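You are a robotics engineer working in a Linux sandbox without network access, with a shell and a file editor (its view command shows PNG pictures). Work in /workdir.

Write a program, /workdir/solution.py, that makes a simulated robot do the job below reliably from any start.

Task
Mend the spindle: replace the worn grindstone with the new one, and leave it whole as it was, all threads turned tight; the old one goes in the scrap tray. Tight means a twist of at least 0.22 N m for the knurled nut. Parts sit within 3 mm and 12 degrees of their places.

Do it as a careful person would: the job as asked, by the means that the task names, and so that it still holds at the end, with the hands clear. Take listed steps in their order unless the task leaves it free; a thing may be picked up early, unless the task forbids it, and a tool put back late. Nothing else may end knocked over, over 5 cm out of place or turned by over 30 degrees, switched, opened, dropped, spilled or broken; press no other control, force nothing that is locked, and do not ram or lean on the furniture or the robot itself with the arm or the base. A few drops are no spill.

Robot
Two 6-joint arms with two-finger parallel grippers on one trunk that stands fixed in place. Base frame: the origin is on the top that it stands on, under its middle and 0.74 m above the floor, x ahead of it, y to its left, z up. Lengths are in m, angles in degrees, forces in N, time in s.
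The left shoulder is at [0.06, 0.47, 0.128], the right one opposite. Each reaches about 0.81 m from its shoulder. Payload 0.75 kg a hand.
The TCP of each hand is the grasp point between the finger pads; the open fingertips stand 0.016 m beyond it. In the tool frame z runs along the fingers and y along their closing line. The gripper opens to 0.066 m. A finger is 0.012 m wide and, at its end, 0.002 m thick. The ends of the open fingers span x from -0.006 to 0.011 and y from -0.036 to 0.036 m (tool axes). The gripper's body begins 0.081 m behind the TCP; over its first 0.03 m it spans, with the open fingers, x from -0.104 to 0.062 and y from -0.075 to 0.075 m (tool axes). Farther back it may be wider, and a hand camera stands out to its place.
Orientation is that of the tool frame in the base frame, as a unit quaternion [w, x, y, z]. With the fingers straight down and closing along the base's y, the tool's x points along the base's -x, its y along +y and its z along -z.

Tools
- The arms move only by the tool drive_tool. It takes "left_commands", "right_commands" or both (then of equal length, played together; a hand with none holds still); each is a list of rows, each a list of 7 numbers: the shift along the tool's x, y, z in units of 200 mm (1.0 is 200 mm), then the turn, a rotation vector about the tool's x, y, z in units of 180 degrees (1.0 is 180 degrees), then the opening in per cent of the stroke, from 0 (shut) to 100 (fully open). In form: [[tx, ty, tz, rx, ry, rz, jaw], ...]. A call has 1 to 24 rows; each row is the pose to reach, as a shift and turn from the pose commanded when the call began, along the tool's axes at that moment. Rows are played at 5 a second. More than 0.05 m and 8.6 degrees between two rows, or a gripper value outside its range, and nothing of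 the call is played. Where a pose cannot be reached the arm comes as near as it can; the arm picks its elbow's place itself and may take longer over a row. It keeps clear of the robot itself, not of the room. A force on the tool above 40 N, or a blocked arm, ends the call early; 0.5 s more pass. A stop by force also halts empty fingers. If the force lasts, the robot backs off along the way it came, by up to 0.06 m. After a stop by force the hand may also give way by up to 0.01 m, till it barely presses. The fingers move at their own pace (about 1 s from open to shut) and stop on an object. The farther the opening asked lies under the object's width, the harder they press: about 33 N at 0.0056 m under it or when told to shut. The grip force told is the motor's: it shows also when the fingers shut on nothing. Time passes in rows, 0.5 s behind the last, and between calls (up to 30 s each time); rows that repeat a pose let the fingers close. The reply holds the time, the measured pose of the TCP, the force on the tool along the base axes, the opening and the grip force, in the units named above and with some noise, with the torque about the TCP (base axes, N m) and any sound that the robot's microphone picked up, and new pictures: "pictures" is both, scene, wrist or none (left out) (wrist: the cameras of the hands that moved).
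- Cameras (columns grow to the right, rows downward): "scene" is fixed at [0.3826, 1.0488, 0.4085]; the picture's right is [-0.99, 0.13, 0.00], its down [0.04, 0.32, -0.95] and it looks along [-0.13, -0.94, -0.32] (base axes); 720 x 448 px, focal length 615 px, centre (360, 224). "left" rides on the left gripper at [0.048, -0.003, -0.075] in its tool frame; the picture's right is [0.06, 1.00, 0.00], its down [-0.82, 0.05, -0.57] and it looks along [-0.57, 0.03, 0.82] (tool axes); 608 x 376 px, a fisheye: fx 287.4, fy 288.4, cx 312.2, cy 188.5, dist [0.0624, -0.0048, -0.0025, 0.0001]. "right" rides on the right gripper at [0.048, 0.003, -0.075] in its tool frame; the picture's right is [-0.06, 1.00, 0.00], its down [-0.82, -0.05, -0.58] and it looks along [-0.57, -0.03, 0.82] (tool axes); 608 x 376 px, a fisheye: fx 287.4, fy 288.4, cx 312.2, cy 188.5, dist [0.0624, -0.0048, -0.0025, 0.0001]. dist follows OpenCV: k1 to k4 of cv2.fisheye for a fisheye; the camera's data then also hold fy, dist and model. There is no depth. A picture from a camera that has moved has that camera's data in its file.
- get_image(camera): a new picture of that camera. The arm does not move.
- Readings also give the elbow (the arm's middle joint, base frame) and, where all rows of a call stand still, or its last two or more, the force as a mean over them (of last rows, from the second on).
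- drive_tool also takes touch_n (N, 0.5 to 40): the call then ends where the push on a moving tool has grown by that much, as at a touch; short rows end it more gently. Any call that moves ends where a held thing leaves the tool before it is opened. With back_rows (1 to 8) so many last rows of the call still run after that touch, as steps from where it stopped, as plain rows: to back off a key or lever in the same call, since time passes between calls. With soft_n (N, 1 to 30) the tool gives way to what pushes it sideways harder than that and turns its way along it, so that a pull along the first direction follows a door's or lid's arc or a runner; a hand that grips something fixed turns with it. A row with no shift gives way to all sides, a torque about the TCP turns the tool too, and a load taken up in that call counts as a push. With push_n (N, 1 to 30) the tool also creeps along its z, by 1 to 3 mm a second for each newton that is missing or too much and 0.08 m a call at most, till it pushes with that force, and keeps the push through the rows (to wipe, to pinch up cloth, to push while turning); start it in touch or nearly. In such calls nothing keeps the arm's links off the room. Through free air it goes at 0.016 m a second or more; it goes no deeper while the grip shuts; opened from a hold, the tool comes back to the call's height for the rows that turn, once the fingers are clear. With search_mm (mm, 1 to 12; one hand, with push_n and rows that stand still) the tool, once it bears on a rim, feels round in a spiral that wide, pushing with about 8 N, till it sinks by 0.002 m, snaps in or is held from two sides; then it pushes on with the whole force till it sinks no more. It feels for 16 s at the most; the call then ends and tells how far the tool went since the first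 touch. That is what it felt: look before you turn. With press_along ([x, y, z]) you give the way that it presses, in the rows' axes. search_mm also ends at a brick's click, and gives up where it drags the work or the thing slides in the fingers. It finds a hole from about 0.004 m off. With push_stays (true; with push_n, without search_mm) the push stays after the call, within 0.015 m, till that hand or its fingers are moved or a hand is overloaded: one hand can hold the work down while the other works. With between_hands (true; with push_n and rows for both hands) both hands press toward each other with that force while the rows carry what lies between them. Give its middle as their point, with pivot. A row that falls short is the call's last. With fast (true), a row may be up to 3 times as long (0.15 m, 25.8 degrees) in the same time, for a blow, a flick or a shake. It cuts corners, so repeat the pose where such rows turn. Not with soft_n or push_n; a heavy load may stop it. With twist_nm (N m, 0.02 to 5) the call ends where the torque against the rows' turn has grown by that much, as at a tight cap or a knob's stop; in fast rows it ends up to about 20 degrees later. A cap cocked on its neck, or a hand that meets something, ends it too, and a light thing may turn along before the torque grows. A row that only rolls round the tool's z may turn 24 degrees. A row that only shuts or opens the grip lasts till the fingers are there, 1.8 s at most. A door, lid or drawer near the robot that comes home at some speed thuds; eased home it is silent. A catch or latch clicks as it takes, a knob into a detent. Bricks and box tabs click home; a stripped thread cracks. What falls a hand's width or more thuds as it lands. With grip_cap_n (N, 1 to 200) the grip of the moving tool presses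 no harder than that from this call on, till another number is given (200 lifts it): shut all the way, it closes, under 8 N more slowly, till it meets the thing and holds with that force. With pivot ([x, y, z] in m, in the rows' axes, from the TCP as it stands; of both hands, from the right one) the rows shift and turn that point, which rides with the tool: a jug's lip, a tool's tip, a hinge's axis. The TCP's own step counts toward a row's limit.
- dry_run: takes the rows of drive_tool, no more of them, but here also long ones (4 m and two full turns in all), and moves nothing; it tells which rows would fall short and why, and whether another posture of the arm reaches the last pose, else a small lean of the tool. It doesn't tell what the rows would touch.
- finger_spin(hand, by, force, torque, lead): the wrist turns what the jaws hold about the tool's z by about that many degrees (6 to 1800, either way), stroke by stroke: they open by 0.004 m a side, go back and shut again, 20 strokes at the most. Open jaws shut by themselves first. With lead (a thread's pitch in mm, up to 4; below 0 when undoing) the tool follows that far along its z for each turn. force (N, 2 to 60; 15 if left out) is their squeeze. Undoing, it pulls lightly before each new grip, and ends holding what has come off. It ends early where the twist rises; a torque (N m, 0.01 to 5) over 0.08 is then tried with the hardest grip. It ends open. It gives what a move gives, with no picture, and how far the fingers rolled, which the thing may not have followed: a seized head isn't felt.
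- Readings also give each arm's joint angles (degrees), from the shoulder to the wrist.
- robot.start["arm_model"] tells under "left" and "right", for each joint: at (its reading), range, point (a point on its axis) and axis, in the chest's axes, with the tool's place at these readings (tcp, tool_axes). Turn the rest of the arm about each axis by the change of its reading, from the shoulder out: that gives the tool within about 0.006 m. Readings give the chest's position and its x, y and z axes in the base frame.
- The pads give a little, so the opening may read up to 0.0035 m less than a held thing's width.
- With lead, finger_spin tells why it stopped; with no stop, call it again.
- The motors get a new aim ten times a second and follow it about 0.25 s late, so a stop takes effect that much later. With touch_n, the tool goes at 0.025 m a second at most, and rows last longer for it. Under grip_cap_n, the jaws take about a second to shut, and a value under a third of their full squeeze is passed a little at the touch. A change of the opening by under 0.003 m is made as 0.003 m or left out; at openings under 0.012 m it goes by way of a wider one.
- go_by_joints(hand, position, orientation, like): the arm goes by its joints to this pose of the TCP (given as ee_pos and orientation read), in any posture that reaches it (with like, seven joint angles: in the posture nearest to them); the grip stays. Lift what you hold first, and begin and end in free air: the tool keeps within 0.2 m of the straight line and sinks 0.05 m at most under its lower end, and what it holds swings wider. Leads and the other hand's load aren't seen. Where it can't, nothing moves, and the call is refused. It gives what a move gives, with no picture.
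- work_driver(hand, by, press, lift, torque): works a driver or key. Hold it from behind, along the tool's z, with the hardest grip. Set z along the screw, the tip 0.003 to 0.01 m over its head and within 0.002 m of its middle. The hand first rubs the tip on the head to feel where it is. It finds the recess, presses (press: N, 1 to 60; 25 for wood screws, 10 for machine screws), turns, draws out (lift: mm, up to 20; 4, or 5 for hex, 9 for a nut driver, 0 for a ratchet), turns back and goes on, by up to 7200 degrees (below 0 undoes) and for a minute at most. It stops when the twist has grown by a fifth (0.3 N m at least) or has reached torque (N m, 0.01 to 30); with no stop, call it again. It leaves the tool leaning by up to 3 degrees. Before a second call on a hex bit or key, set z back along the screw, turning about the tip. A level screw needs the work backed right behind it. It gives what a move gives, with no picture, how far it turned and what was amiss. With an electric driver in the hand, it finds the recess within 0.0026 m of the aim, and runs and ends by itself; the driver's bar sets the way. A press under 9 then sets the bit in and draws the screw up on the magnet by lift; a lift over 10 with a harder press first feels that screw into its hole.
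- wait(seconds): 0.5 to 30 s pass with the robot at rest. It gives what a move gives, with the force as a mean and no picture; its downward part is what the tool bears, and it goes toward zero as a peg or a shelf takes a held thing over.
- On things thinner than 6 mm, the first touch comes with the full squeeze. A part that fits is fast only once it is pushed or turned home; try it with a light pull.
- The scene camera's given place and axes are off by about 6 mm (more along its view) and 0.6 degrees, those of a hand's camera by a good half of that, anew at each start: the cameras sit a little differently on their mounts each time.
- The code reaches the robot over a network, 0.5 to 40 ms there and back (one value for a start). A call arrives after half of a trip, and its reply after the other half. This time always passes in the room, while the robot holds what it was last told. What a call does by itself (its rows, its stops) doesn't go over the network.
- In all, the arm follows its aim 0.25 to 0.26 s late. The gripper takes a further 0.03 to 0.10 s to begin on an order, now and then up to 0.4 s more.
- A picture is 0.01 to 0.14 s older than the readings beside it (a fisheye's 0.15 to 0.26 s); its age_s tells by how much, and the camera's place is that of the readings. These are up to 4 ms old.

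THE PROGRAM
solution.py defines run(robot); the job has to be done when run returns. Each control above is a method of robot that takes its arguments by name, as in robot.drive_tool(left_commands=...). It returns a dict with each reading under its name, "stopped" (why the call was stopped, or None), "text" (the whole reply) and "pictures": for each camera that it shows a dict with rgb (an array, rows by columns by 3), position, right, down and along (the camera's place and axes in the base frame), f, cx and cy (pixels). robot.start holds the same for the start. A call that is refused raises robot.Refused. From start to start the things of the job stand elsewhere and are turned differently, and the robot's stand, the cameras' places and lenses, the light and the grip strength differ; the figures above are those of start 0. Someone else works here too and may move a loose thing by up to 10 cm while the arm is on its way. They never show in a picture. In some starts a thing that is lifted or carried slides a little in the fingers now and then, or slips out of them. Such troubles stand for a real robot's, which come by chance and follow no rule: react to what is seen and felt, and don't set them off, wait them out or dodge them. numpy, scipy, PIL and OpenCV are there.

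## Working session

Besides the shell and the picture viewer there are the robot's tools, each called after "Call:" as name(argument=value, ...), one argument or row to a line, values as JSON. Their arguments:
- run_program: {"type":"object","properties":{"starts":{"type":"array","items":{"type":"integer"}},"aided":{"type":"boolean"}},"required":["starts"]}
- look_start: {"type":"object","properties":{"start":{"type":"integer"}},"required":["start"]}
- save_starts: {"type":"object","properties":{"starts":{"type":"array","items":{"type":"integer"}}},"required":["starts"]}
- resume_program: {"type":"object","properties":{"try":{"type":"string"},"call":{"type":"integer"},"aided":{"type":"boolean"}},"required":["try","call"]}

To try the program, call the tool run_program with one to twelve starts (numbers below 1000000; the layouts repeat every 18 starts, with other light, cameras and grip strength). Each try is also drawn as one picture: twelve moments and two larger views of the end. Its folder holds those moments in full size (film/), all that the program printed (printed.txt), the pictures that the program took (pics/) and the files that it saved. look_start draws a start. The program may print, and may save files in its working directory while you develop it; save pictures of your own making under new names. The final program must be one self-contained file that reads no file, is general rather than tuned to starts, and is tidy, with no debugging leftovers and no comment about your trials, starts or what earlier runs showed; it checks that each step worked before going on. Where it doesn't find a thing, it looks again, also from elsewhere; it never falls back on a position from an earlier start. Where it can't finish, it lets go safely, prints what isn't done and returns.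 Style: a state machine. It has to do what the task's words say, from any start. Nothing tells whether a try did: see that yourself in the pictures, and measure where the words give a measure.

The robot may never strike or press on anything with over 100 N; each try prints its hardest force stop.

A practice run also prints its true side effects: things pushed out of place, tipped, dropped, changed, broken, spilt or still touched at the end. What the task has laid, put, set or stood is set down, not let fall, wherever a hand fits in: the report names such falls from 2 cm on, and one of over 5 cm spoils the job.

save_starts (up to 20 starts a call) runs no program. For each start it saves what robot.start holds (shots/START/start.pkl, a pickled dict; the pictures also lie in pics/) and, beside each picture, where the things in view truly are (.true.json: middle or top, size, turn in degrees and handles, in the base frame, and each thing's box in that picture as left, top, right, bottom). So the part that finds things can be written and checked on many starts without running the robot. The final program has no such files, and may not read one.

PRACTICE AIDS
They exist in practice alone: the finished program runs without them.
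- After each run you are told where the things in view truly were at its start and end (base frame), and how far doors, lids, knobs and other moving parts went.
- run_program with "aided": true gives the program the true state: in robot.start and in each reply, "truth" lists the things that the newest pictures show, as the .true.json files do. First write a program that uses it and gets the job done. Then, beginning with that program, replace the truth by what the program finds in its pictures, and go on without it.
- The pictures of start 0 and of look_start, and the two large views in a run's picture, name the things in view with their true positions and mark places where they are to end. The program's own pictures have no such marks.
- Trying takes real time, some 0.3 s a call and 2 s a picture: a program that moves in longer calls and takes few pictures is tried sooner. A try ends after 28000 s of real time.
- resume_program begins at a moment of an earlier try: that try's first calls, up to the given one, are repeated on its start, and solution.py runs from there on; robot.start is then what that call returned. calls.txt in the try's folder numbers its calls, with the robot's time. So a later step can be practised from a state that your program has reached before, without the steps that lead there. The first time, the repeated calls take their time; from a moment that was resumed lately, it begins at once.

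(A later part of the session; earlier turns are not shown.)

```bash
cd /workdir; ls; ls dev dev/src; wc -l dev/src/*.py; cat dev/src/a_geometry.py dev/src/b_photo.py
```

```text
dev
pics
runs
shots
solution.py
start0
view
dev:
ba.py
base0.py
build.sh
cam.py
e1.py
e10.py
e11.py
e12.py
e13.py
e14.py
e15.py
e2.py
e3.py
e4.py
e5.py
e6.py
e7.py
e8.py
e9.py
ed.py
fingers.py
g.pkl
kin.py
lib.py
lying.py
mont.py
replay.py
resume.sh
scan.py
shots.py
slips.py
src
src_v1
src_v2
src_v3
surv.py
t1.py
t2.py
t_11.py
t_axis.py
t_cal.py
t_fric.py
t_fric2.py
t_gap.py
t_leaf.py
t_leaf2.py
t_lying.py
t_parts.py
t_plan.py
t_ring.py
tags.py
tumbled.pkl
wrap.py
x1.py
x2.py
x3.py
x4.py

dev/src:
a_geometry.py
b_photo.py
c_things.py
d_arm.py
e_room.py
f_job.py
  151 dev/src/a_geometry.py
  186 dev/src/b_photo.py
  474 dev/src/c_things.py
  262 dev/src/d_arm.py
  161 dev/src/e_room.py
  658 dev/src/f_job.py
 1892 total
"""Change the grindstone of the spindle.

Guard, nut and flange are taken off and parked on the table, the worn stone goes into the
scrap tray, and the new stone, flange, nut and guard are fitted again.  Every move is aimed
with the hand cameras.  Lengths are in metres, joint angles in radians, other angles in
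degrees, and poses are 4 x 4 matrices.
"""
from dataclasses import dataclass, field
from enum import Enum

import cv2
import numpy as np
from scipy.signal import fftconvolve
from scipy.spatial.transform import Rotation


class Setback(Exception):
    """A step did not work out; it may be tried again."""


# ---------------------------------------------------------------------------------- geometry

UP = np.array([0.0, 0.0, 1.0])


def about(axis, radians):
    """Rotation matrices about a coordinate axis (0, 1 or 2), for any array of angles."""
    i, j = (axis + 1) % 3, (axis + 2) % 3
    matrix = np.zeros(np.shape(radians) + (3, 3))
    matrix[..., axis, axis] = 1
    matrix[..., i, i] = matrix[..., j, j] = np.cos(radians)
    matrix[..., j, i] = np.sin(radians)
    matrix[..., i, j] = -np.sin(radians)
    return matrix


def frame(rotation, position):
    shape = np.broadcast_shapes(np.shape(rotation)[:-2], np.shape(position)[:-1])
    pose = np.zeros(shape + (4, 4))
    pose[..., :3, :3], pose[..., :3, 3], pose[..., 3, 3] = rotation, position, 1
    return pose


def upright(position, yaw=0.0):
    return frame(about(2, np.radians(yaw)), position)


def tipped(position, yaw, tilt):
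    """A pose whose z axis leans by `tilt` toward the heading `yaw`."""
    return frame(about(2, np.radians(yaw)) @ about(1, np.radians(tilt)), position)


def tilt_of(pose):
    return np.degrees(np.arccos(np.clip(pose[..., 2, 2], -1, 1)))


def inverse(pose):
    return np.linalg.inv(pose)


def apply(pose, points):
    return points @ np.swapaxes(pose[..., :3, :3], -1, -2) + pose[..., None, :3, 3]


def raised(pose, height):
    return upright(np.multiply.outer(height, UP)) @ pose


def nudge(step):
    """The pose of a small step: a rotation vector, then a shift."""
    return frame(Rotation.from_rotvec(step[:3]).as_matrix(), step[3:])


def step_of(pose):
    return np.r_[Rotation.from_matrix(pose[:3, :3]).as_rotvec(), pose[:3, 3]]


def spread(degrees, metres):
    """Covariance of a step, from its standard deviations."""
    return np.diag(np.r_[np.radians(degrees) * np.ones(3), metres * np.ones(3)] ** 2)


def distance(a, b):
    """Distance on the table's plane."""
    a, b = np.asarray(a), np.asarray(b)
    return np.hypot(a[..., 0] - b[..., 0], a[..., 1] - b[..., 1])


def wrapped(degrees):
    return (degrees + 180) % 360 - 180


def grid(xs, ys, z=0.0):
    """Points of a level grid, indexed [y, x]."""
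    x, y = np.meshgrid(xs, ys)
    return np.dstack([x, y, np.full(x.shape, z)])


def span(half, step):
    count = int(round(half / step))
    return np.arange(-count, count + 1) * step


def heading(vector):
    return np.degrees(np.arctan2(vector[..., 1], vector[..., 0]))


def angle_between(a, b):
    """Degrees by which the orientations of poses differ."""
    trace = (a[..., :3, :3] * b[..., :3, :3]).sum(axis=(-1, -2))
    return np.degrees(np.arccos(np.clip((trace - 1) / 2, -1, 1)))


def hand_pose(point, yaw, lean, at=np.zeros(3)):
    """Tool pose with the fingers down and the place `at` of the tool frame at `point`.

    The hand leans about its closing line, the wrist moving toward the heading `yaw`."""
    return tipped(point, yaw, np.add(lean, 180)) @ upright(-np.asarray(at))


# -------------------------------------------------------------------------------- kinematics

UPPER_ARM, FOREARM, WRIST_TO_TCP = np.hypot(0.06, 0.3), 0.3, 0.2
ELBOW_BEND = np.arctan2(0.06, 0.3)


def elbow_of(shoulder, q):
    link = about(2, q[..., 0]) @ about(1, q[..., 1] + ELBOW_BEND)
    return shoulder + UPPER_ARM * link[..., 2]


def pose_of(shoulder, q):
    forearm = about(2, q[..., 0]) @ about(1, q[..., 1] + q[..., 2])
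    tool = forearm @ about(2, q[..., 3]) @ about(1, q[..., 4]) @ about(2, q[..., 5])
    wrist = elbow_of(shoulder, q) + FOREARM * forearm[..., 2]
    return frame(tool, wrist + WRIST_TO_TCP * tool[..., 2])


def joints_of(shoulder, pose):
    """Elbow-up joint angles for tool poses; the arm is stretched where they are too far."""
    x, y, z = np.moveaxis(pose[..., :3, 3] - WRIST_TO_TCP * pose[..., :3, 2] - shoulder, -1, 0)
    cosine = (x * x + y * y + z * z - UPPER_ARM ** 2 - FOREARM ** 2) / (2 * UPPER_ARM * FOREARM)
    elbow = np.arccos(np.clip(cosine, -1, 1))
    swing = np.arctan2(y, x)
    tip = np.arctan2(np.hypot(x, y), z) - np.arctan2(FOREARM * np.sin(elbow),
                                                     UPPER_ARM + FOREARM * np.cos(elbow))
    w = np.swapaxes(about(2, swing) @ about(1, tip + elbow), -1, -2) @ pose[..., :3, :3]
    return np.stack([swing, tip - ELBOW_BEND, elbow + ELBOW_BEND,
                     np.arctan2(w[..., 1, 2], w[..., 0, 2]),
                     np.arccos(np.clip(w[..., 2, 2], -1, 1)),
                     np.arctan2(w[..., 2, 1], -w[..., 2, 0])], axis=-1)


# ---------------------------------------------------------------------------------- pictures

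def camera_pose(picture):
    u, _, v = np.linalg.svd(np.array([picture['right'], picture['down'], picture['along']]).T)
    return frame(u @ v, np.array(picture['position']))


def blur(image, sigma):
    return cv2.GaussianBlur(image.astype(np.float32), (0, 0), sigma)


def slopes(image):
    return (cv2.Sobel(image, cv2.CV_32F, 1, 0, scale=1 / 8),
            cv2.Sobel(image, cv2.CV_32F, 0, 1, scale=1 / 8))


def sample(image, pixels, border=cv2.BORDER_REPLICATE):
    """Interpolated values of an image at an array of pixel positions."""
    flat = pixels.reshape(len(pixels), -1, 2).astype(np.float32)
    values = cv2.remap(image, flat, None, cv2.INTER_LINEAR, borderMode=border)
    return values.reshape(pixels.shape[:-1] + image.shape[2:])


def morphed(image, operation, size):
    disc = cv2.getStructuringElement(cv2.MORPH_ELLIPSE, (size, size))
    return cv2.morphologyEx(image, operation, disc)


def colour_share(rgb, colour):
    """How clearly pixels have a colour, from 0 to 1."""
    r, g, b = np.moveaxis(rgb, -1, 0)
    excess = {'red': r - np.maximum(g, b) - np.maximum(g - b, 0),
              'pink': 2.7 * (r - g - np.maximum(g - b, 0)),
              'yellow': np.minimum(r, g) - b - 0.3 * abs(r - g),
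              'blue': 0.88 * b - r}[colour]
    return np.clip((excess / (rgb.max(axis=-1) + 15) - 0.1) / 0.15, 0, 1).astype(np.float32)


def camera_tint(picture):
    """The colour cast of a hand camera, from the grey fingers in its lower corners."""
    colour = picture['rgb'][-46:-6, np.r_[10:110, -110:-10]].mean(axis=(0, 1)) + 1
    return colour / colour.max()


class Photo:
    """A hand camera's picture, with the camera's pose and the pixels the fingers leave free."""

    def __init__(self, picture, pose, tint=1.0):
        self.pose = pose
        self.focus = np.array([picture['f'], picture['fy']])
        self.middle = np.array([picture['cx'], picture['cy']])
        self.bend = np.r_[picture['dist'][::-1], 1]
        self.rgb = blur(np.minimum(picture['rgb'] / tint, 255), 0.8)
        self.free = np.zeros(self.rgb.shape[:2], np.float32)
        self.free[4:-4, 4:-4] = 1
        grey = self.rgb.mean(axis=2)
        slope = np.linalg.norm(np.dstack(slopes(self.rgb)), axis=2)
        self.grain = 1 + 1.5 * float(np.percentile(slope[grey >= np.median(grey)], 35))

    def pixels(self, points):
        x, y, z = np.tensordot(self.pose[:3, :3].T, points - self.pose[:3, 3], (1, -1))
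        radius = np.sqrt(x * x + y * y) + 1e-12
        angle = np.minimum(np.arctan2(radius, z), 1.5)
        scale = angle * np.polyval(self.bend, angle * angle) / radius
        return np.stack([x * scale, y * scale], axis=-1) * self.focus + self.middle

    def shows(self, pixels):
        return sample(self.free, pixels, cv2.BORDER_CONSTANT) > 0.5

    def eye(self, pose):
        """The camera's place in the frame of a pose."""
        return (inverse(pose) @ self.pose)[..., :3, 3]

    def pixel_size(self, point):
        return np.linalg.norm(point - self.pose[:3, 3]) / self.focus[0]


# An outline is an array of edge points: position, direction of the edge, and contrast
# (1 where the thing is known to be darker than what lies around it, else 0).

def circle(radius, z, count=48, centre=(0, 0), contrast=0):
    angle = np.linspace(0, 2 * np.pi, count, endpoint=False)
    c, s, one = np.cos(angle), np.sin(angle), np.ones(count)
    return np.c_[centre[0] + radius * c, centre[1] + radius * s, z * one, -s, c, 0 * one,
                 contrast * one]


def segment(start, end, count, contrast=0):
    way = np.subtract(end, start)
    points = start + np.outer((np.arange(count) + 0.5) / count, way)
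    return np.c_[points, np.tile(np.r_[way / np.linalg.norm(way), contrast], (count, 1))]


def project(photo, outline, pose):
    """Pixel positions of an outline and its outward normals in the picture."""
    pixels = photo.pixels(apply(pose, outline[:, :3]))
    along = photo.pixels(apply(pose, outline[:, :3] + 1e-4 * outline[:, 3:6])) - pixels
    along /= np.linalg.norm(along, axis=1, keepdims=True)
    return pixels, np.c_[-along[:, 1], along[:, 0]]


def edge_strength(change, contrast):
    """Strength of colour changes across edges (axes: edge point, trial, colour)."""
    signed = np.maximum(change.sum(axis=-1), 0) / np.sqrt(3)
    return np.where(contrast[:, None] > 0, signed, np.linalg.norm(change, axis=-1))


def best_shift(photo, pixels, normals, contrast, reach):
    """The shift in pixels that lays the most outline points on edges."""
    shifts = grid(span(reach, 1), span(reach, 1))[..., :2].reshape(-1, 2)
    across, down = (sample(slope, pixels[:, None] + shifts) for slope in slopes(blur(photo.rgb, 1)))
    change = across * normals[:, None, :1] + down * normals[:, None, 1:]
    askew = np.linalg.norm(across * normals[:, None, 1:] - down * normals[:, None, :1], axis=-1)
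    strength = edge_strength(change, contrast)
    score = (strength / (strength + 2 * askew + 2 * photo.grain)).mean(axis=0)
    return shifts[np.argmax(score * (1 - 0.1 * (shifts ** 2).sum(axis=1) / reach ** 2))]


def nearest_edges(photo, pixels, normals, contrast, reach):
    """For each outline point: how far along its normal an edge lies, and how clear it is."""
    steps = span(reach + 1, 0.5)
    line = pixels[:, None] + steps[:, None] * normals[:, None]
    aside = 1.2 * normals[:, None, ::-1] * [1, -1]
    profile = sum(sample(photo.rgb, line + k * aside) for k in (-1, 0, 1)) / 3
    strength = edge_strength((profile[:, 3:] - profile[:, :-3]) / 1.5, contrast)
    steps = steps[:-3] + 0.75
    left, mid, right = strength[:, :-2], strength[:, 1:-1], strength[:, 2:]
    peaks = mid * (mid >= left) * (mid >= right)
    pick = np.arange(len(pixels)), np.argmax(peaks * np.exp(-(steps[1:-1] / reach) ** 2), axis=1)
    a, b, c = left[pick], mid[pick], right[pick]
    offset = steps[1:-1][pick[1]] + 0.25 * np.clip((c - a) / (2 * b - a - c + 1e-6), -1, 1)
    return offset, np.clip(peaks[pick] / photo.grain - 0.7, 0, 1.5) / 1.5


@dataclass
class Fit:
    pose: np.ndarray
    step: np.ndarray
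    cov: np.ndarray
    match: np.ndarray
    shown: np.ndarray

    def quality(self, which=slice(None)):
        return self.match[which].sum() / max(self.shown[which].sum(), 8)


def align(photo, outline, pose, cov, search=0, pieces=1, start=np.zeros(6)):
    """Move `pose` by a step of prior covariance `cov` till the outline lies on edges.

    With `search`, each of the outline's `pieces` is first sought within so many pixels."""
    step, prior, contrast = start, np.linalg.inv(cov), outline[:, 6]
    posterior = cov

    def linearised():
        at = [photo.pixels(apply(pose @ nudge(step + d), outline[:, :3]))
              for d in np.r_[np.zeros((1, 6)), 1e-5 * np.eye(6)]]
        return at[0], np.stack([(moved - at[0]) / 1e-5 for moved in at[1:]], axis=-1)

    def solve(targets, normals, weight, slack):
        nonlocal step, posterior
        for _ in range(4):
            pixels, jacobian = linearised()
            miss = ((targets - pixels) * normals).sum(axis=1)
            rows = np.einsum('ni,nij->nj', normals, jacobian)
            trust = weight / (1 + (miss / slack) ** 2)
            posterior = np.linalg.inv(prior + rows.T @ (trust[:, None] * rows))
            step = step + posterior @ (rows.T @ (trust * miss) - prior @ step)
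        return miss

    if search:
        pixels, normals = project(photo, outline, pose @ nudge(step))
        shown = photo.shows(pixels)
        for piece in np.array_split(np.arange(len(outline)), pieces):
            used = piece[shown[piece]]
            if len(used):
                pixels[piece] += best_shift(photo, pixels[used], normals[used], contrast[used],
                                            search)
        solve(pixels, normals, shown / 4, 50)
    for reach in (5, 3.5, 2.5, 2):
        pixels, normals = project(photo, outline, pose @ nudge(step))
        shown = photo.shows(pixels)
        offset, clarity = nearest_edges(photo, pixels, normals, contrast, reach)
        miss = solve(pixels + offset[:, None] * normals, normals, clarity * shown, reach / 3)
    return Fit(pose @ nudge(step), step, posterior, clarity * shown * (abs(miss) < 1), shown)
```

```bash
cd /workdir; cat dev/src/c_things.py
```

```text
# ------------------------------------------------------------------- the things and their looks

FINGERTIP = 0.016               # beyond the TCP
PAD_MIDDLE = 0.0025             # along the tool's x
FINGER_HALF = 0.005
FULL_OPENING = 0.066
YAWS, LEANS = np.arange(-180, 180, 10), np.arange(-20, 41, 5)   # of the hand
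CORNERS = np.array([[-1, -1], [1, -1], [1, 1], [-1, 1]])
PLATE_HALF, PLATE_TOP = np.array([0.0788, 0.0636]), 0.012
SCREW_PLACE = np.array([0.0664, 0.0513])
REST_MIDDLE, REST_HALF, REST_TOP = np.array([0, -0.0465]), np.array([0.0132, 0.0115]), 0.063
COLUMN_RADIUS, COLUMN_TOP = 0.027, 0.061    # the stone lies on it
SHAFT_RADIUS, SHAFT_TOP = 0.006, 0.1115
GUARD_GAP = 59                  # half the angle of its open side
TRAY_HALF, TRAY_RIM, TRAY_FLOOR = np.array([0.065, 0.055]), 0.022, 0.004
LEAFLET_HALF, LEAFLET_TOP, LEAFLET_SLOPE = np.array([0.21, 0.0965]), 0.265, 2.0


@dataclass(eq=False)
class Part:
    """A round part of the spindle.  Its own frame has the origin in the middle of its foot."""
    name: str
    tiers: tuple                # radius, bottom and top of its cylinders, from the foot up
    rings: tuple                # radius and height of the circles that show from above,
    steps: tuple                # of those that show only on the near side,
    under: tuple                # and of those that show from other sides
    colour: tuple               # colour of its top, and the radius and height at which it shows
    surface: str                # what tells it from the table however it lies
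    bite: float                 # how far the fingertips go below its top
    opening: float              # of the fingers, before they shut on it
    seat: float                 # height of its foot on the spindle
    tilts: tuple                # at which it may come to rest after a fall
    topple: float = 50.0        # from a smaller tilt it falls back on its foot
    faintest: float = 0.22      # the least score of its rings in a photo
    place: str = 'spindle'      # or 'table', 'hand', 'tray', 'lost'
    foot: np.ndarray = field(default_factory=lambda: np.zeros(3))
    yaw: float = 0.0            # the guard is open toward its -y
    tumble: np.ndarray = None   # its whole pose, where it does not stand upright
    home: np.ndarray = None     # the pose in which it, or the worn stone, sat on the spindle
    stance: np.ndarray = None   # and the pose of the hand that held it there
    relays: int = 0             # how often it was set down for a new grip
    tried: tuple = ()           # the yaws at which taking it has failed

    @property
    def radius(self):
        return max(self.tiers)[0]

    @property
    def height(self):
        return self.tiers[-1][2]

    @property
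    def width(self):
        return 2 * self.tiers[-1][0]

    @property
    def pose(self):
        return upright(self.foot, self.yaw) if self.tumble is None else self.tumble

    @property
    def middle(self):
        return apply(self.pose, [self.height / 2 * UP])[0]

    @property
    def relay_cost(self):
        """What it costs to set it down for a new grip, against the awkwardness of poses."""
        return 8.0 * (1 + 2 * self.relays)

    def outline(self, circles=()):
        circles += self.rings + self.steps
        return np.vstack([circle(radius, z, 16 + int(1500 * radius)) for radius, z in circles])

    def edges(self, eye):
        """All of its outline that shows from a point of its own frame."""
        edges = [self.outline(self.under)]
        for radius, bottom, top in self.tiers:
            cosine = radius / distance(eye, [0, 0])
            for side in (-1, 1) if cosine < 0.7 else ():
                x, y, _ = radius * about(2, np.radians(heading(eye)) + side * np.arccos(cosine))[:, 0]
                edges.append(segment([x, y, bottom], [x, y, top], int((top - bottom) / 0.003) + 1))
        return unhidden(np.vstack(edges), eye, self.tiers)

    def hull(self):
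        """Points on the rims of its cylinders."""
        return np.vstack([circle(r, z, 16)[:, :3] for r, *ends in self.tiers for z in ends])

    def grounded(self, poses):
        """Poses raised or lowered till it touches the table."""
        return raised(poses, -apply(poses, self.hull())[..., 2].min(axis=-1))

    def rests(self, point, tilt, step):
        """Poses in which it rests at a tilt over a point, for headings `step` degrees apart."""
        poses = tipped(np.zeros(3), np.arange(0, 360, step if tilt % 180 else 360), tilt)
        return upright(point) @ self.grounded(poses @ upright(-self.height / 2 * UP))

    def grip(self, foot, yaw, lean, bite=None):
        """The tool pose in which the middle of the pads meets it, where it stands upright."""
        tilt = np.radians(lean)
        depth = ((bite or self.bite) - FINGER_HALF * abs(np.sin(tilt))) / 2
        beyond = depth / np.maximum(np.cos(tilt), 0.5)
        pad = np.multiply.outer(FINGERTIP - beyond, UP) + [PAD_MIDDLE, 0, 0]
        return hand_pose(foot + np.multiply.outer(self.height - depth, UP), yaw, lean, pad)

    def tumbled_grips(self):
        """Tool poses for taking it by its higher end, indexed [lean, yaw]."""
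        leans = np.c_[span(90 if self.height < self.radius else 65, 5)]
        if tilt_of(self.pose) < 105:
            return self.pose @ self.grip(np.zeros(3), YAWS, leans)
        over = tipped(self.height * UP, 0, 180)
        return self.pose @ over @ self.grip(np.zeros(3), YAWS, leans, self.height - 0.003)


def spindle_parts():
    """The stack from the bottom up, and the new stone."""
    circles = (0.029, 0.0201, 0.0067)
    stone = dict(tiers=((0.029, 0, 0.025),), rings=tuple((r, 0.025) for r in circles), steps=(),
                 under=tuple((r, 0) for r in circles), bite=0.018, opening=FULL_OPENING,
                 seat=COLUMN_TOP, tilts=(0, 20, 90))
    return (Part('worn stone', colour=None, surface='speckled', faintest=0.12, **stone),
            Part('flange', tiers=((0.02, 0, 0.0047), (0.0135, 0.0047, 0.014)),
                 rings=((0.02, 0.0045), (0.0135, 0.0133), (0.0066, 0.014)),
                 steps=((0.0135, 0.0057),), under=((0.02, 0), (0.0066, 0)), colour=None,
                 surface=None, bite=0.007, opening=0.036, seat=0.086,
                 tilts=(0, 25, 130, 155, 180), topple=70),
            Part('nut', tiers=((0.012, 0, 0.0035), (0.0167, 0.0035, 0.014)),
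                 rings=((0.0167, 0.014), (0.0063, 0.014)), steps=(),
                 under=((0.0167, 0.0035), (0.012, 0.0035), (0.012, 0), (0.0063, 0)),
                 colour=('yellow', 0.012, 0.014), surface='yellow', bite=0.01, opening=0.048,
                 seat=0.1, tilts=(0, 25, 90, 155, 180)),
            Part('guard', tiers=((0.038, 0, 0.112), (0.013, 0.112, 0.135)),
                 rings=((0.0385, 0.1112), (0.013, 0.1336)), steps=((0.013, 0.1172),),
                 under=((0.038, 0),), colour=('red', 0.028, 0.115), surface='red', bite=0.0145,
                 opening=0.048, seat=PLATE_TOP, tilts=(0, 25, 55, 80, 90), topple=8),
            Part('new stone', colour=('blue', 0.015, 0.025), surface='pink', place='lost', **stone))


def finger_corners(width, side):
    """Corners of a finger's end in the tool frame, from its back round the tip to its pad."""
    y = width / 2 + 0.0003
    return np.array([[0.013, y + 0.008, -0.005], [0.0081, y + 0.0016, FINGERTIP],
                     [0.0081, y, FINGERTIP], [-0.002, y, FINGERTIP],
                     [-0.0055, y, -0.005]]) * [1, side, 1]


def finger_outline():
    edges = []
    for side in (-1, 1):
        corners = finger_corners(FULL_OPENING, side)[::side]
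        for a, b in (corners[0:2], corners[3:5], corners[1:3] if side < 0 else corners[2:4]):
            edges.append(segment(a + (b - a) / 10, b - (b - a) / 10, 14, contrast=1))
    return np.vstack(edges)


def mask_fingers(photo, width):
    """Mark the fingers in a photo whose pose is given in the tool frame."""
    height, breadth = photo.free.shape
    for side in (-1, 1):
        corners = finger_corners(width, side)
        corners[[0, 4]] += 2 * (corners[[0, 4]] - corners[[1, 3]])
        edge = photo.pixels(corners)
        border = 0 if side < 0 else breadth
        shape = np.int32(np.r_[edge, [[edge[4, 0], height], [border, height],
                                      [border, min(edge[0, 1], edge[1, 1] + 15)]]])
        cv2.fillPoly(photo.free, [shape], 0)
        cv2.polylines(photo.free, [shape], True, 0, 7)


def mask_part(photo, part, pose):
    shape = cv2.convexHull(np.int32(photo.pixels(apply(pose, part.hull()))))
    cv2.fillPoly(photo.free, [shape], 0)
    cv2.polylines(photo.free, [shape], True, 0, 15)


def unhidden(outline, eye, tiers):
    """The points of an outline that no cylinder (radius, bottom, top) on its axis hides."""
    points = outline[:, :3]
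    sight = eye - points
    nearest = -(points * sight)[:, :2].sum(axis=1) / (sight[:, :2] ** 2).sum(axis=1)
    hidden, own = np.zeros(len(points), bool), distance(points, [0, 0])
    for radius, bottom, top in tiers:
        levels = np.c_[[bottom + 0.0015, top - 0.0015]]
        enter, leave = np.sort((levels - points[:, 2]) / sight[:, 2], axis=0)
        share = np.clip(nearest, np.maximum(enter, 0), leave)
        passing = distance(points + share[:, None] * sight, [0, 0])
        hidden |= (leave > 0) & (passing < np.clip(own - 1e-5, radius - 1e-5, radius + 0.001))
    return outline[~hidden]


def ring_map(photo, points, cell, radii):
    """How well circles of these radii round each point of a level grid lie on edges."""
    pixels = photo.pixels(points)
    across, down = slopes(blur(sample(photo.rgb, pixels), 0.9))
    floor = (2 * photo.grain) ** 2
    weight = photo.shows(pixels) / ((across ** 2 + down ** 2).sum(axis=2) + floor)
    directions = ((across + 1j * down) ** 2).sum(axis=2) * weight
    maps = []
    for radius in radii:
        x, y, _ = np.moveaxis(grid(*[span(radius + 3 * cell, cell)] * 2), -1, 0)
        band = np.exp(-0.5 * ((np.hypot(x, y) - radius) / max(0.7 * cell, 0.02 * radius)) ** 2)
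        kernel = np.complex64(band / band.sum() * np.exp(-2j * np.arctan2(y, x)))
        maps.append(fftconvolve(directions, kernel, 'same').real)
    return maps


def shows_colour(photo, part, poses):
    """Share of the visible top that has the part's colour, or none if the part has none."""
    name, radius, height = part.colour or (None, 0.8 * part.rings[1][0], part.height)
    pixels = photo.pixels(apply(poses, circle(radius, height, 16)[:, :3]))
    rgb, shown = sample(photo.rgb, pixels), photo.shows(pixels)
    if name:
        share = colour_share(rgb, name)
    else:
        share = np.min([1 - colour_share(rgb, other) for other in ('red', 'blue')], axis=0)
    return (share * shown).sum(axis=-1) / np.maximum(shown.sum(axis=-1), 8)


def part_guesses(photo, part, near, reach, count=4):
    """Likely poses of a part that stands at the height of `near`, the best first."""
    cell = np.clip(photo.pixel_size(near + part.height * UP), 0.0006, 0.0014)
    offsets = span(reach + part.radius, cell)
    feet = grid(offsets, offsets) + near
    maps = []
    for height in {z for _, z in part.rings}:
        maps += ring_map(photo, feet + height * UP, cell, [r for r, z in part.rings if z == height])
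    score = np.exp(np.log(np.maximum(maps, 0.03)).mean(axis=0)).astype(np.float32)
    peaks = (score == cv2.dilate(score, np.ones((9, 9)))) & (score > 0.07)
    peaks &= distance(feet, near) <= reach
    if not peaks.any():
        return []
    poses = upright(feet[peaks])
    score = score[peaks] * shows_colour(photo, part, poses)
    return [(score[k], poses[k]) for k in np.argsort(-score)[:count] if score[k] > 0.05]


def fit_part(photo, part, pose, cov, search=0):
    """Refine the pose of a part, with `cov` for its top.  Returns it and a quality up to 1."""
    shaft = ((SHAFT_RADIUS, 0, SHAFT_TOP - pose[2, 3]),) if part.place == 'spindle' else ()
    outline = unhidden(part.outline(), photo.eye(pose), part.tiers + shaft)
    outline[:, 2] -= part.height
    top = upright(part.height * UP)
    fit = align(photo, outline, pose @ top, cov, search)
    pose = fit.pose @ inverse(top)
    radii = np.linalg.norm(outline[:, :2], axis=1)
    weakest = min(fit.quality(np.isclose(radii, radius)) for radius, _ in part.rings)
    colour = min(1, 2 * shows_colour(photo, part, pose[None])[0])
    return pose, colour * min(1, 2 * fit.shown.mean()) * (2 * fit.quality() + weakest) / 3


def surface_map(photo, surface):
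    """1 where a photo shows a kind of surface, -1 where not, and 0 where it shows nothing."""
    grey = photo.rgb.mean(axis=2)
    if surface == 'speckled':
        high, low = (morphed(grey, way, 9) for way in (cv2.MORPH_CLOSE, cv2.MORPH_OPEN))
        share = np.clip(((high - low) / (high + 10) - 0.08) / 0.12, 0, 1) * photo.free
    elif surface == 'black':
        share = np.clip((0.6 - grey / np.median(grey)) / 0.15, 0, 1)
        share -= colour_share(photo.rgb, 'red') * (share - 0.5)
    else:
        colours = ('pink', 'blue') if surface == 'pink' else (surface,)
        share = np.max([colour_share(blur(photo.rgb, 1.2), colour) for colour in colours], axis=0)
    share = morphed(morphed(share, cv2.MORPH_CLOSE, 9), cv2.MORPH_OPEN, 7)
    return (2 * share - 1) * photo.free


def lying_guesses(photo, part, near, reach):
    """Poses in which a part would cover a patch of its surface, for each of its likely tilts."""
    size = np.cbrt(part.radius ** 2 * part.height)
    cell, half = size / 16, int(28 + 12 * part.height / size)
    points = grid(*[span(reach + half * cell, cell)] * 2, 0.7 * part.radius) + near
    surfaces = (part.surface, 'black' if part.surface == 'red' else part.surface)
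    maps = [sample(surface_map(photo, surface), photo.pixels(points), cv2.BORDER_CONSTANT)
            for surface in surfaces]
    patches = blur(np.maximum(maps[0], 0), 10) - blur(np.maximum(maps[0], 0), 24)
    patches[distance(points, near) > reach] = 0
    peaks = np.argwhere((patches == cv2.dilate(patches, np.ones((25, 25)))) & (patches > 0.15))
    eye, guesses = photo.pose[:3, 3], []
    for y, x in sorted(peaks, key=lambda peak: -patches[tuple(peak)])[:3]:
        point = points[y, x]
        windows = [cv2.getRectSubPix(each, (2 * half + 1,) * 2, (int(x), int(y))) for each in maps]
        for tilt in part.tilts:
            found = []
            for pose in part.rests(point * [1, 1, 0] + near[2] * UP, tilt, 10):
                sight = apply(pose, part.hull()) - eye
                shade = eye + sight * (point - eye)[2] / sight[:, 2:]
                shade = (shade - shade.mean(axis=0))[:, :2] / cell + half - 14, shade.mean(axis=0)
                cover = 0
                for window, rims in zip(windows, np.split(shade[0], len(part.tiers))):
                    shape = np.zeros((2 * half - 27,) * 2, np.float32)
                    cv2.fillConvexPoly(shape, cv2.convexHull(np.int32(rims.round())), 1)
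                    cover = cover + cv2.matchTemplate(window, shape, cv2.TM_CCORR)
                _, best, _, shift = cv2.minMaxLoc(cover)
                found.append((best, upright(point - shade[1] + cell * np.r_[np.subtract(shift, 14), 0]) @ pose))
            scores = np.array([score for score, _ in found])
            for ends in np.split(np.roll(np.arange(len(found)), len(found) // 4 - np.argmax(scores)), min(2, len(found))):
                if scores[ends].max() > 100:
                    guesses.append(found[ends[np.argmax(scores[ends])]])
    return guesses


def fit_lying(photos, part, pose, cov, search=8):
    """Refine any pose of a part in some photos.  Returns it, a quality, and a weight of proof."""
    middle, fits = upright(part.height / 2 * UP), []
    for photo in photos * 2:
        outline = part.edges(photo.eye(pose))
        outline[:, 2] -= part.height / 2
        fits.append(align(photo, outline, pose @ middle, cov, search))
        pose = fits[-1].pose @ inverse(middle)
        if len(photos) > 1:
            cov = fits[-1].cov + spread([1.5, 1.5, 0.1], 0.003)
    match, shown = (np.concatenate(values) for values in
                    zip(*[(fit.match, fit.shown) for fit in fits[len(photos):]]))
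    quality = match.sum() / max(shown.sum(), 0.7 * len(shown))
    return pose, quality, match.sum() - 0.4 * shown.sum()


def find_lying(photos, part, near, reach, verbose=False):
    """The pose of a part that may lie any way up at the height of `near`; None if none shows."""
    guesses = []
    for photo in photos:
        for _, pose in part_guesses(photo, part, near, reach, 2):
            guesses += [rest for tilt in part.tilts if abs(tilt - 90) > 35 and part.height < part.radius or not tilt
                        for rest in part.rests(pose[:3, 3], tilt, 90)]
        if part.surface:
            guesses += [pose for _, pose in lying_guesses(photo, part, near, reach)]
    found = [fit_lying(photos, part, pose, spread([7, 7, 0.1], 0.005)) for pose in guesses]
    if verbose:
        for g, (p, q, w) in zip(guesses, found): print('  t0 %.0f y0 %.0f -> t %.0f y %.0f z %.0f q %.2f w %.0f' % (tilt_of(g), heading(g[:3, 2]), tilt_of(p), heading(p[:3, 2]), 1e3 * apply(p, part.hull())[:, 2].min(), q, w), np.round(1e3 * (p[:3, 3] - near)))
    return max(found, key=lambda fit: fit[2], default=None)


def guard_fit(photo, guard, foot, yaws):
    """For each yaw: how well the guard's open side then agrees with the red of its wall."""
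    wall = np.array([circle(guard.radius, z, 240)[:, :3] for z in (0.012, 0.024, 0.036)])
    sight = photo.pose[:2, 3] - foot[:2] - wall[0, :, :2]
    facing = (sight * wall[0, :, :2]).sum(axis=1) / np.linalg.norm(sight, axis=1) / guard.radius
    pixels = photo.pixels(wall + foot)
    red = (2 * sample(colour_share(photo.rgb, 'red'), pixels) - 1) * photo.shows(pixels)
    is_open = abs(wrapped(heading(wall[0]) - np.c_[yaws] + 90)) < GUARD_GAP
    return np.where(is_open, -0.5, 0.5) @ (red.mean(axis=0) * np.maximum(facing - 0.2, 0))


def sides(corners, count):
    """The outlines of a polygon's sides, short of its corners."""
    ends = zip(corners, np.roll(corners, -1, axis=0))
    return [segment(a + (b - a) / 16, b - (b - a) / 16, count) for a, b in ends]


def spindle_outline(photo, pose, guard):
    """What a camera sees of the edges of the spindle's plate and its guard."""
    eye = photo.eye(pose)
    edges = [circle(0.0045, 0.0135, 12, screw, contrast=1) for screw in SCREW_PLACE * CORNERS]
    edges += [side for side in sides(np.c_[PLATE_HALF * CORNERS, np.full(4, PLATE_TOP)], 24)
              if np.cross(side[0, 3:6], eye - side[0, :3])[2] > -0.0035]
    edges.append(guard.outline() + [0, 0, guard.seat, 0, 0, 0, 0])
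    return unhidden(np.vstack(edges), eye, np.add(guard.tiers, [0, 0, guard.seat]))


def plate_guess(photo, axis):
    """The pose of the plate, but for half a turn, from the place of its axis."""
    cell = 0.0015
    offsets = span(0.125, cell)
    pixels = photo.pixels(grid(offsets, offsets, PLATE_TOP) + axis)
    shown = photo.shows(pixels)
    grey = np.log(sample(photo.rgb, pixels).mean(axis=2) + 20)
    spots = np.clip(blur(grey, 5) - blur(grey, 1.5), 0, 0.4) * shown
    edges = [blur(np.tanh(abs(slope) * 30) * shown, 1) for slope in slopes(blur(grey, 1))]
    shifts = grid(span(0.012, cell), span(0.012, cell)).reshape(-1, 3)
    screws, corners = (np.c_[half * CORNERS, np.zeros(4)] for half in (SCREW_PLACE, PLATE_HALF))
    rim = np.vstack(sides(corners, 12))
    best = (-1, None)
    for yaw in range(0, 180, 2):
        poses = upright(shifts, yaw)
        at_screws, at_rim = (apply(poses, p[:, :3])[..., :2] / cell + len(offsets) // 2
                             for p in (screws, rim))
        way = abs(rim[:, 3:6] @ poses[0, :3, :3].T)
        on_edge = sample(edges[0], at_rim) * way[:, 1] + sample(edges[1], at_rim) * way[:, 0]
        score = sample(spots, at_screws).sum(axis=1) + on_edge.mean(axis=1)
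        if score.max() > best[0]:
            best = score.max(), upright(axis + shifts[score.argmax()], yaw)
    return best[1]


def find_tray(photo, near, reach):
    """The tray's pose, and the share of it that was seen."""
    cell = 0.002 + reach / 150
    offsets = span(reach + 0.09, cell)
    points = grid(offsets + near[0], offsets + near[1], TRAY_RIM - 0.004)
    pixels = photo.pixels(points)
    yellow = sample(colour_share(photo.rgb, 'yellow'), pixels)
    evidence = (2 * yellow - 1) * photo.shows(pixels)
    patch = grid(span(0.09, cell), span(0.09, cell))
    aside = 0.1 * distance(points, near) + (distance(points, near) > reach)
    best = (None, -1)
    for yaw in range(0, 180, 6):
        inside = (abs(patch @ about(2, np.radians(yaw)))[..., :2] < TRAY_HALF).all(axis=2)
        score = fftconvolve(evidence, np.float32(inside / inside.sum()), 'same')
        k = np.unravel_index(np.argmax(score - aside), score.shape)
        if score[k] > best[1]:
            best = upright(points[k] * [1, 1, 0], yaw), score[k]
    return best


def shows_tray(photo, pose):
    """Whether what a photo shows of the tray's supposed place is all yellow."""
    floor = grid(*(span(half - 0.008, 0.004) for half in TRAY_HALF), TRAY_FLOOR)
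    pixels = photo.pixels(apply(pose, floor))
    yellow = sample(colour_share(photo.rgb, 'yellow'), pixels)[photo.shows(pixels)]
    return len(yellow) > 20 and yellow.mean() > 0.8


def print_map(photo, known):
    """1 where a photo shows print on bright paper, -1 where not, 0 over the known things."""
    shown = photo.free.copy()
    for points in known:
        cv2.fillPoly(shown, [cv2.convexHull(np.int32(photo.pixels(points)))], 0)
    grey = photo.rgb.mean(axis=2)
    bright = 0.6 * np.percentile(grey[shown > 0], 75)
    ink = False
    for size, contrast in ((13, 0.07), (95, 0.3)):
        paper = np.float32(morphed(np.uint8(grey * shown), cv2.MORPH_CLOSE, size))
        ink |= (paper - grey > contrast * paper + 2 * photo.grain) & (paper > bright)
    filled = morphed(morphed(np.uint8(ink * shown), cv2.MORPH_CLOSE, 45), cv2.MORPH_OPEN, 9)
    return blur((2.0 * filled - 1) * shown, 2)


def find_leaflet(photos, spindle, known):
    """The pose of the leaflet's stand, which faces the spindle; None where none is near."""
    (half, depth), top = LEAFLET_HALF, LEAFLET_TOP
    x, z, _ = grid(np.linspace(0.015 - half, half - 0.015, 13),
                   np.linspace(0.012, top - 0.012, 8)).reshape(-1, 3).T
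    face = np.c_[x, z / LEAFLET_SLOPE - depth, z]
    around = np.r_[face[:13] - [0, 0.015, 0.012], face[::13] - [0.025, 0, 0],
                   face[12::13] + [0.025, 0, 0]]
    points = np.r_[face, around]
    weights = np.r_[np.ones(len(face)), -np.ones(len(around))] / len(face)
    maps = [print_map(photo, known) for photo in photos]

    def scores(poses):
        total, placed = np.zeros(len(poses)), apply(poses, points)
        for photo, printed in zip(photos, maps):
            eye = photo.eye(poses) - face.mean(axis=0)
            facing = np.clip(eye @ [0, -LEAFLET_SLOPE, 1] / np.linalg.norm(eye, axis=1), 0, 1)
            seen = sample(printed, photo.pixels(placed), cv2.BORDER_CONSTANT)
            total += facing * (seen @ weights)
        return total

    places = grid(span(0.6, 0.025), span(0.6, 0.025)).reshape(-1, 3)
    places = places[abs(distance(places, [0, 0]) - 0.38) < 0.22]
    poses = np.vstack([upright(places + spindle, heading(places) - 90 + turn)
                       for turn in span(48, 12)])
    for step in (0.012, 0.005):
        best = poses[np.argmax(scores(poses))]
        shifts = grid(span(3 * step, step), span(3 * step, step)).reshape(-1, 3)
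        poses = best @ np.vstack([upright(shifts, turn) for turn in span(900 * step, 300 * step)])
    score = scores(poses)
    return poses[np.argmax(score)] if score.max() > 0.3 else None


def bare_table(photos, spindle, points):
    """Which points of a grid some photo shows to be plain table top, like that at the spindle."""
    bare = np.zeros(points.shape[:2], bool)
    for photo in photos:
        pixels = photo.pixels(points)
        shade = np.log(blur(sample(photo.rgb, pixels), 0.8) + 10)
        plain = photo.shows(pixels) & (np.hypot(*slopes(shade)).max(axis=2) < 0.035)
        plain &= distance(points, photo.pose[:3, 3]) < 1.5 * photo.pose[2, 3]
        near = plain & (abs(distance(points, spindle) - 0.14) < 0.04)
        if near.sum() > 100:
            change = shade - np.median(shade[near], axis=0)
            alike = (np.ptp(change, axis=2) < 0.05) & (abs(change.mean(axis=2)) < 0.3)
            bare |= plain & alike
    return bare
```

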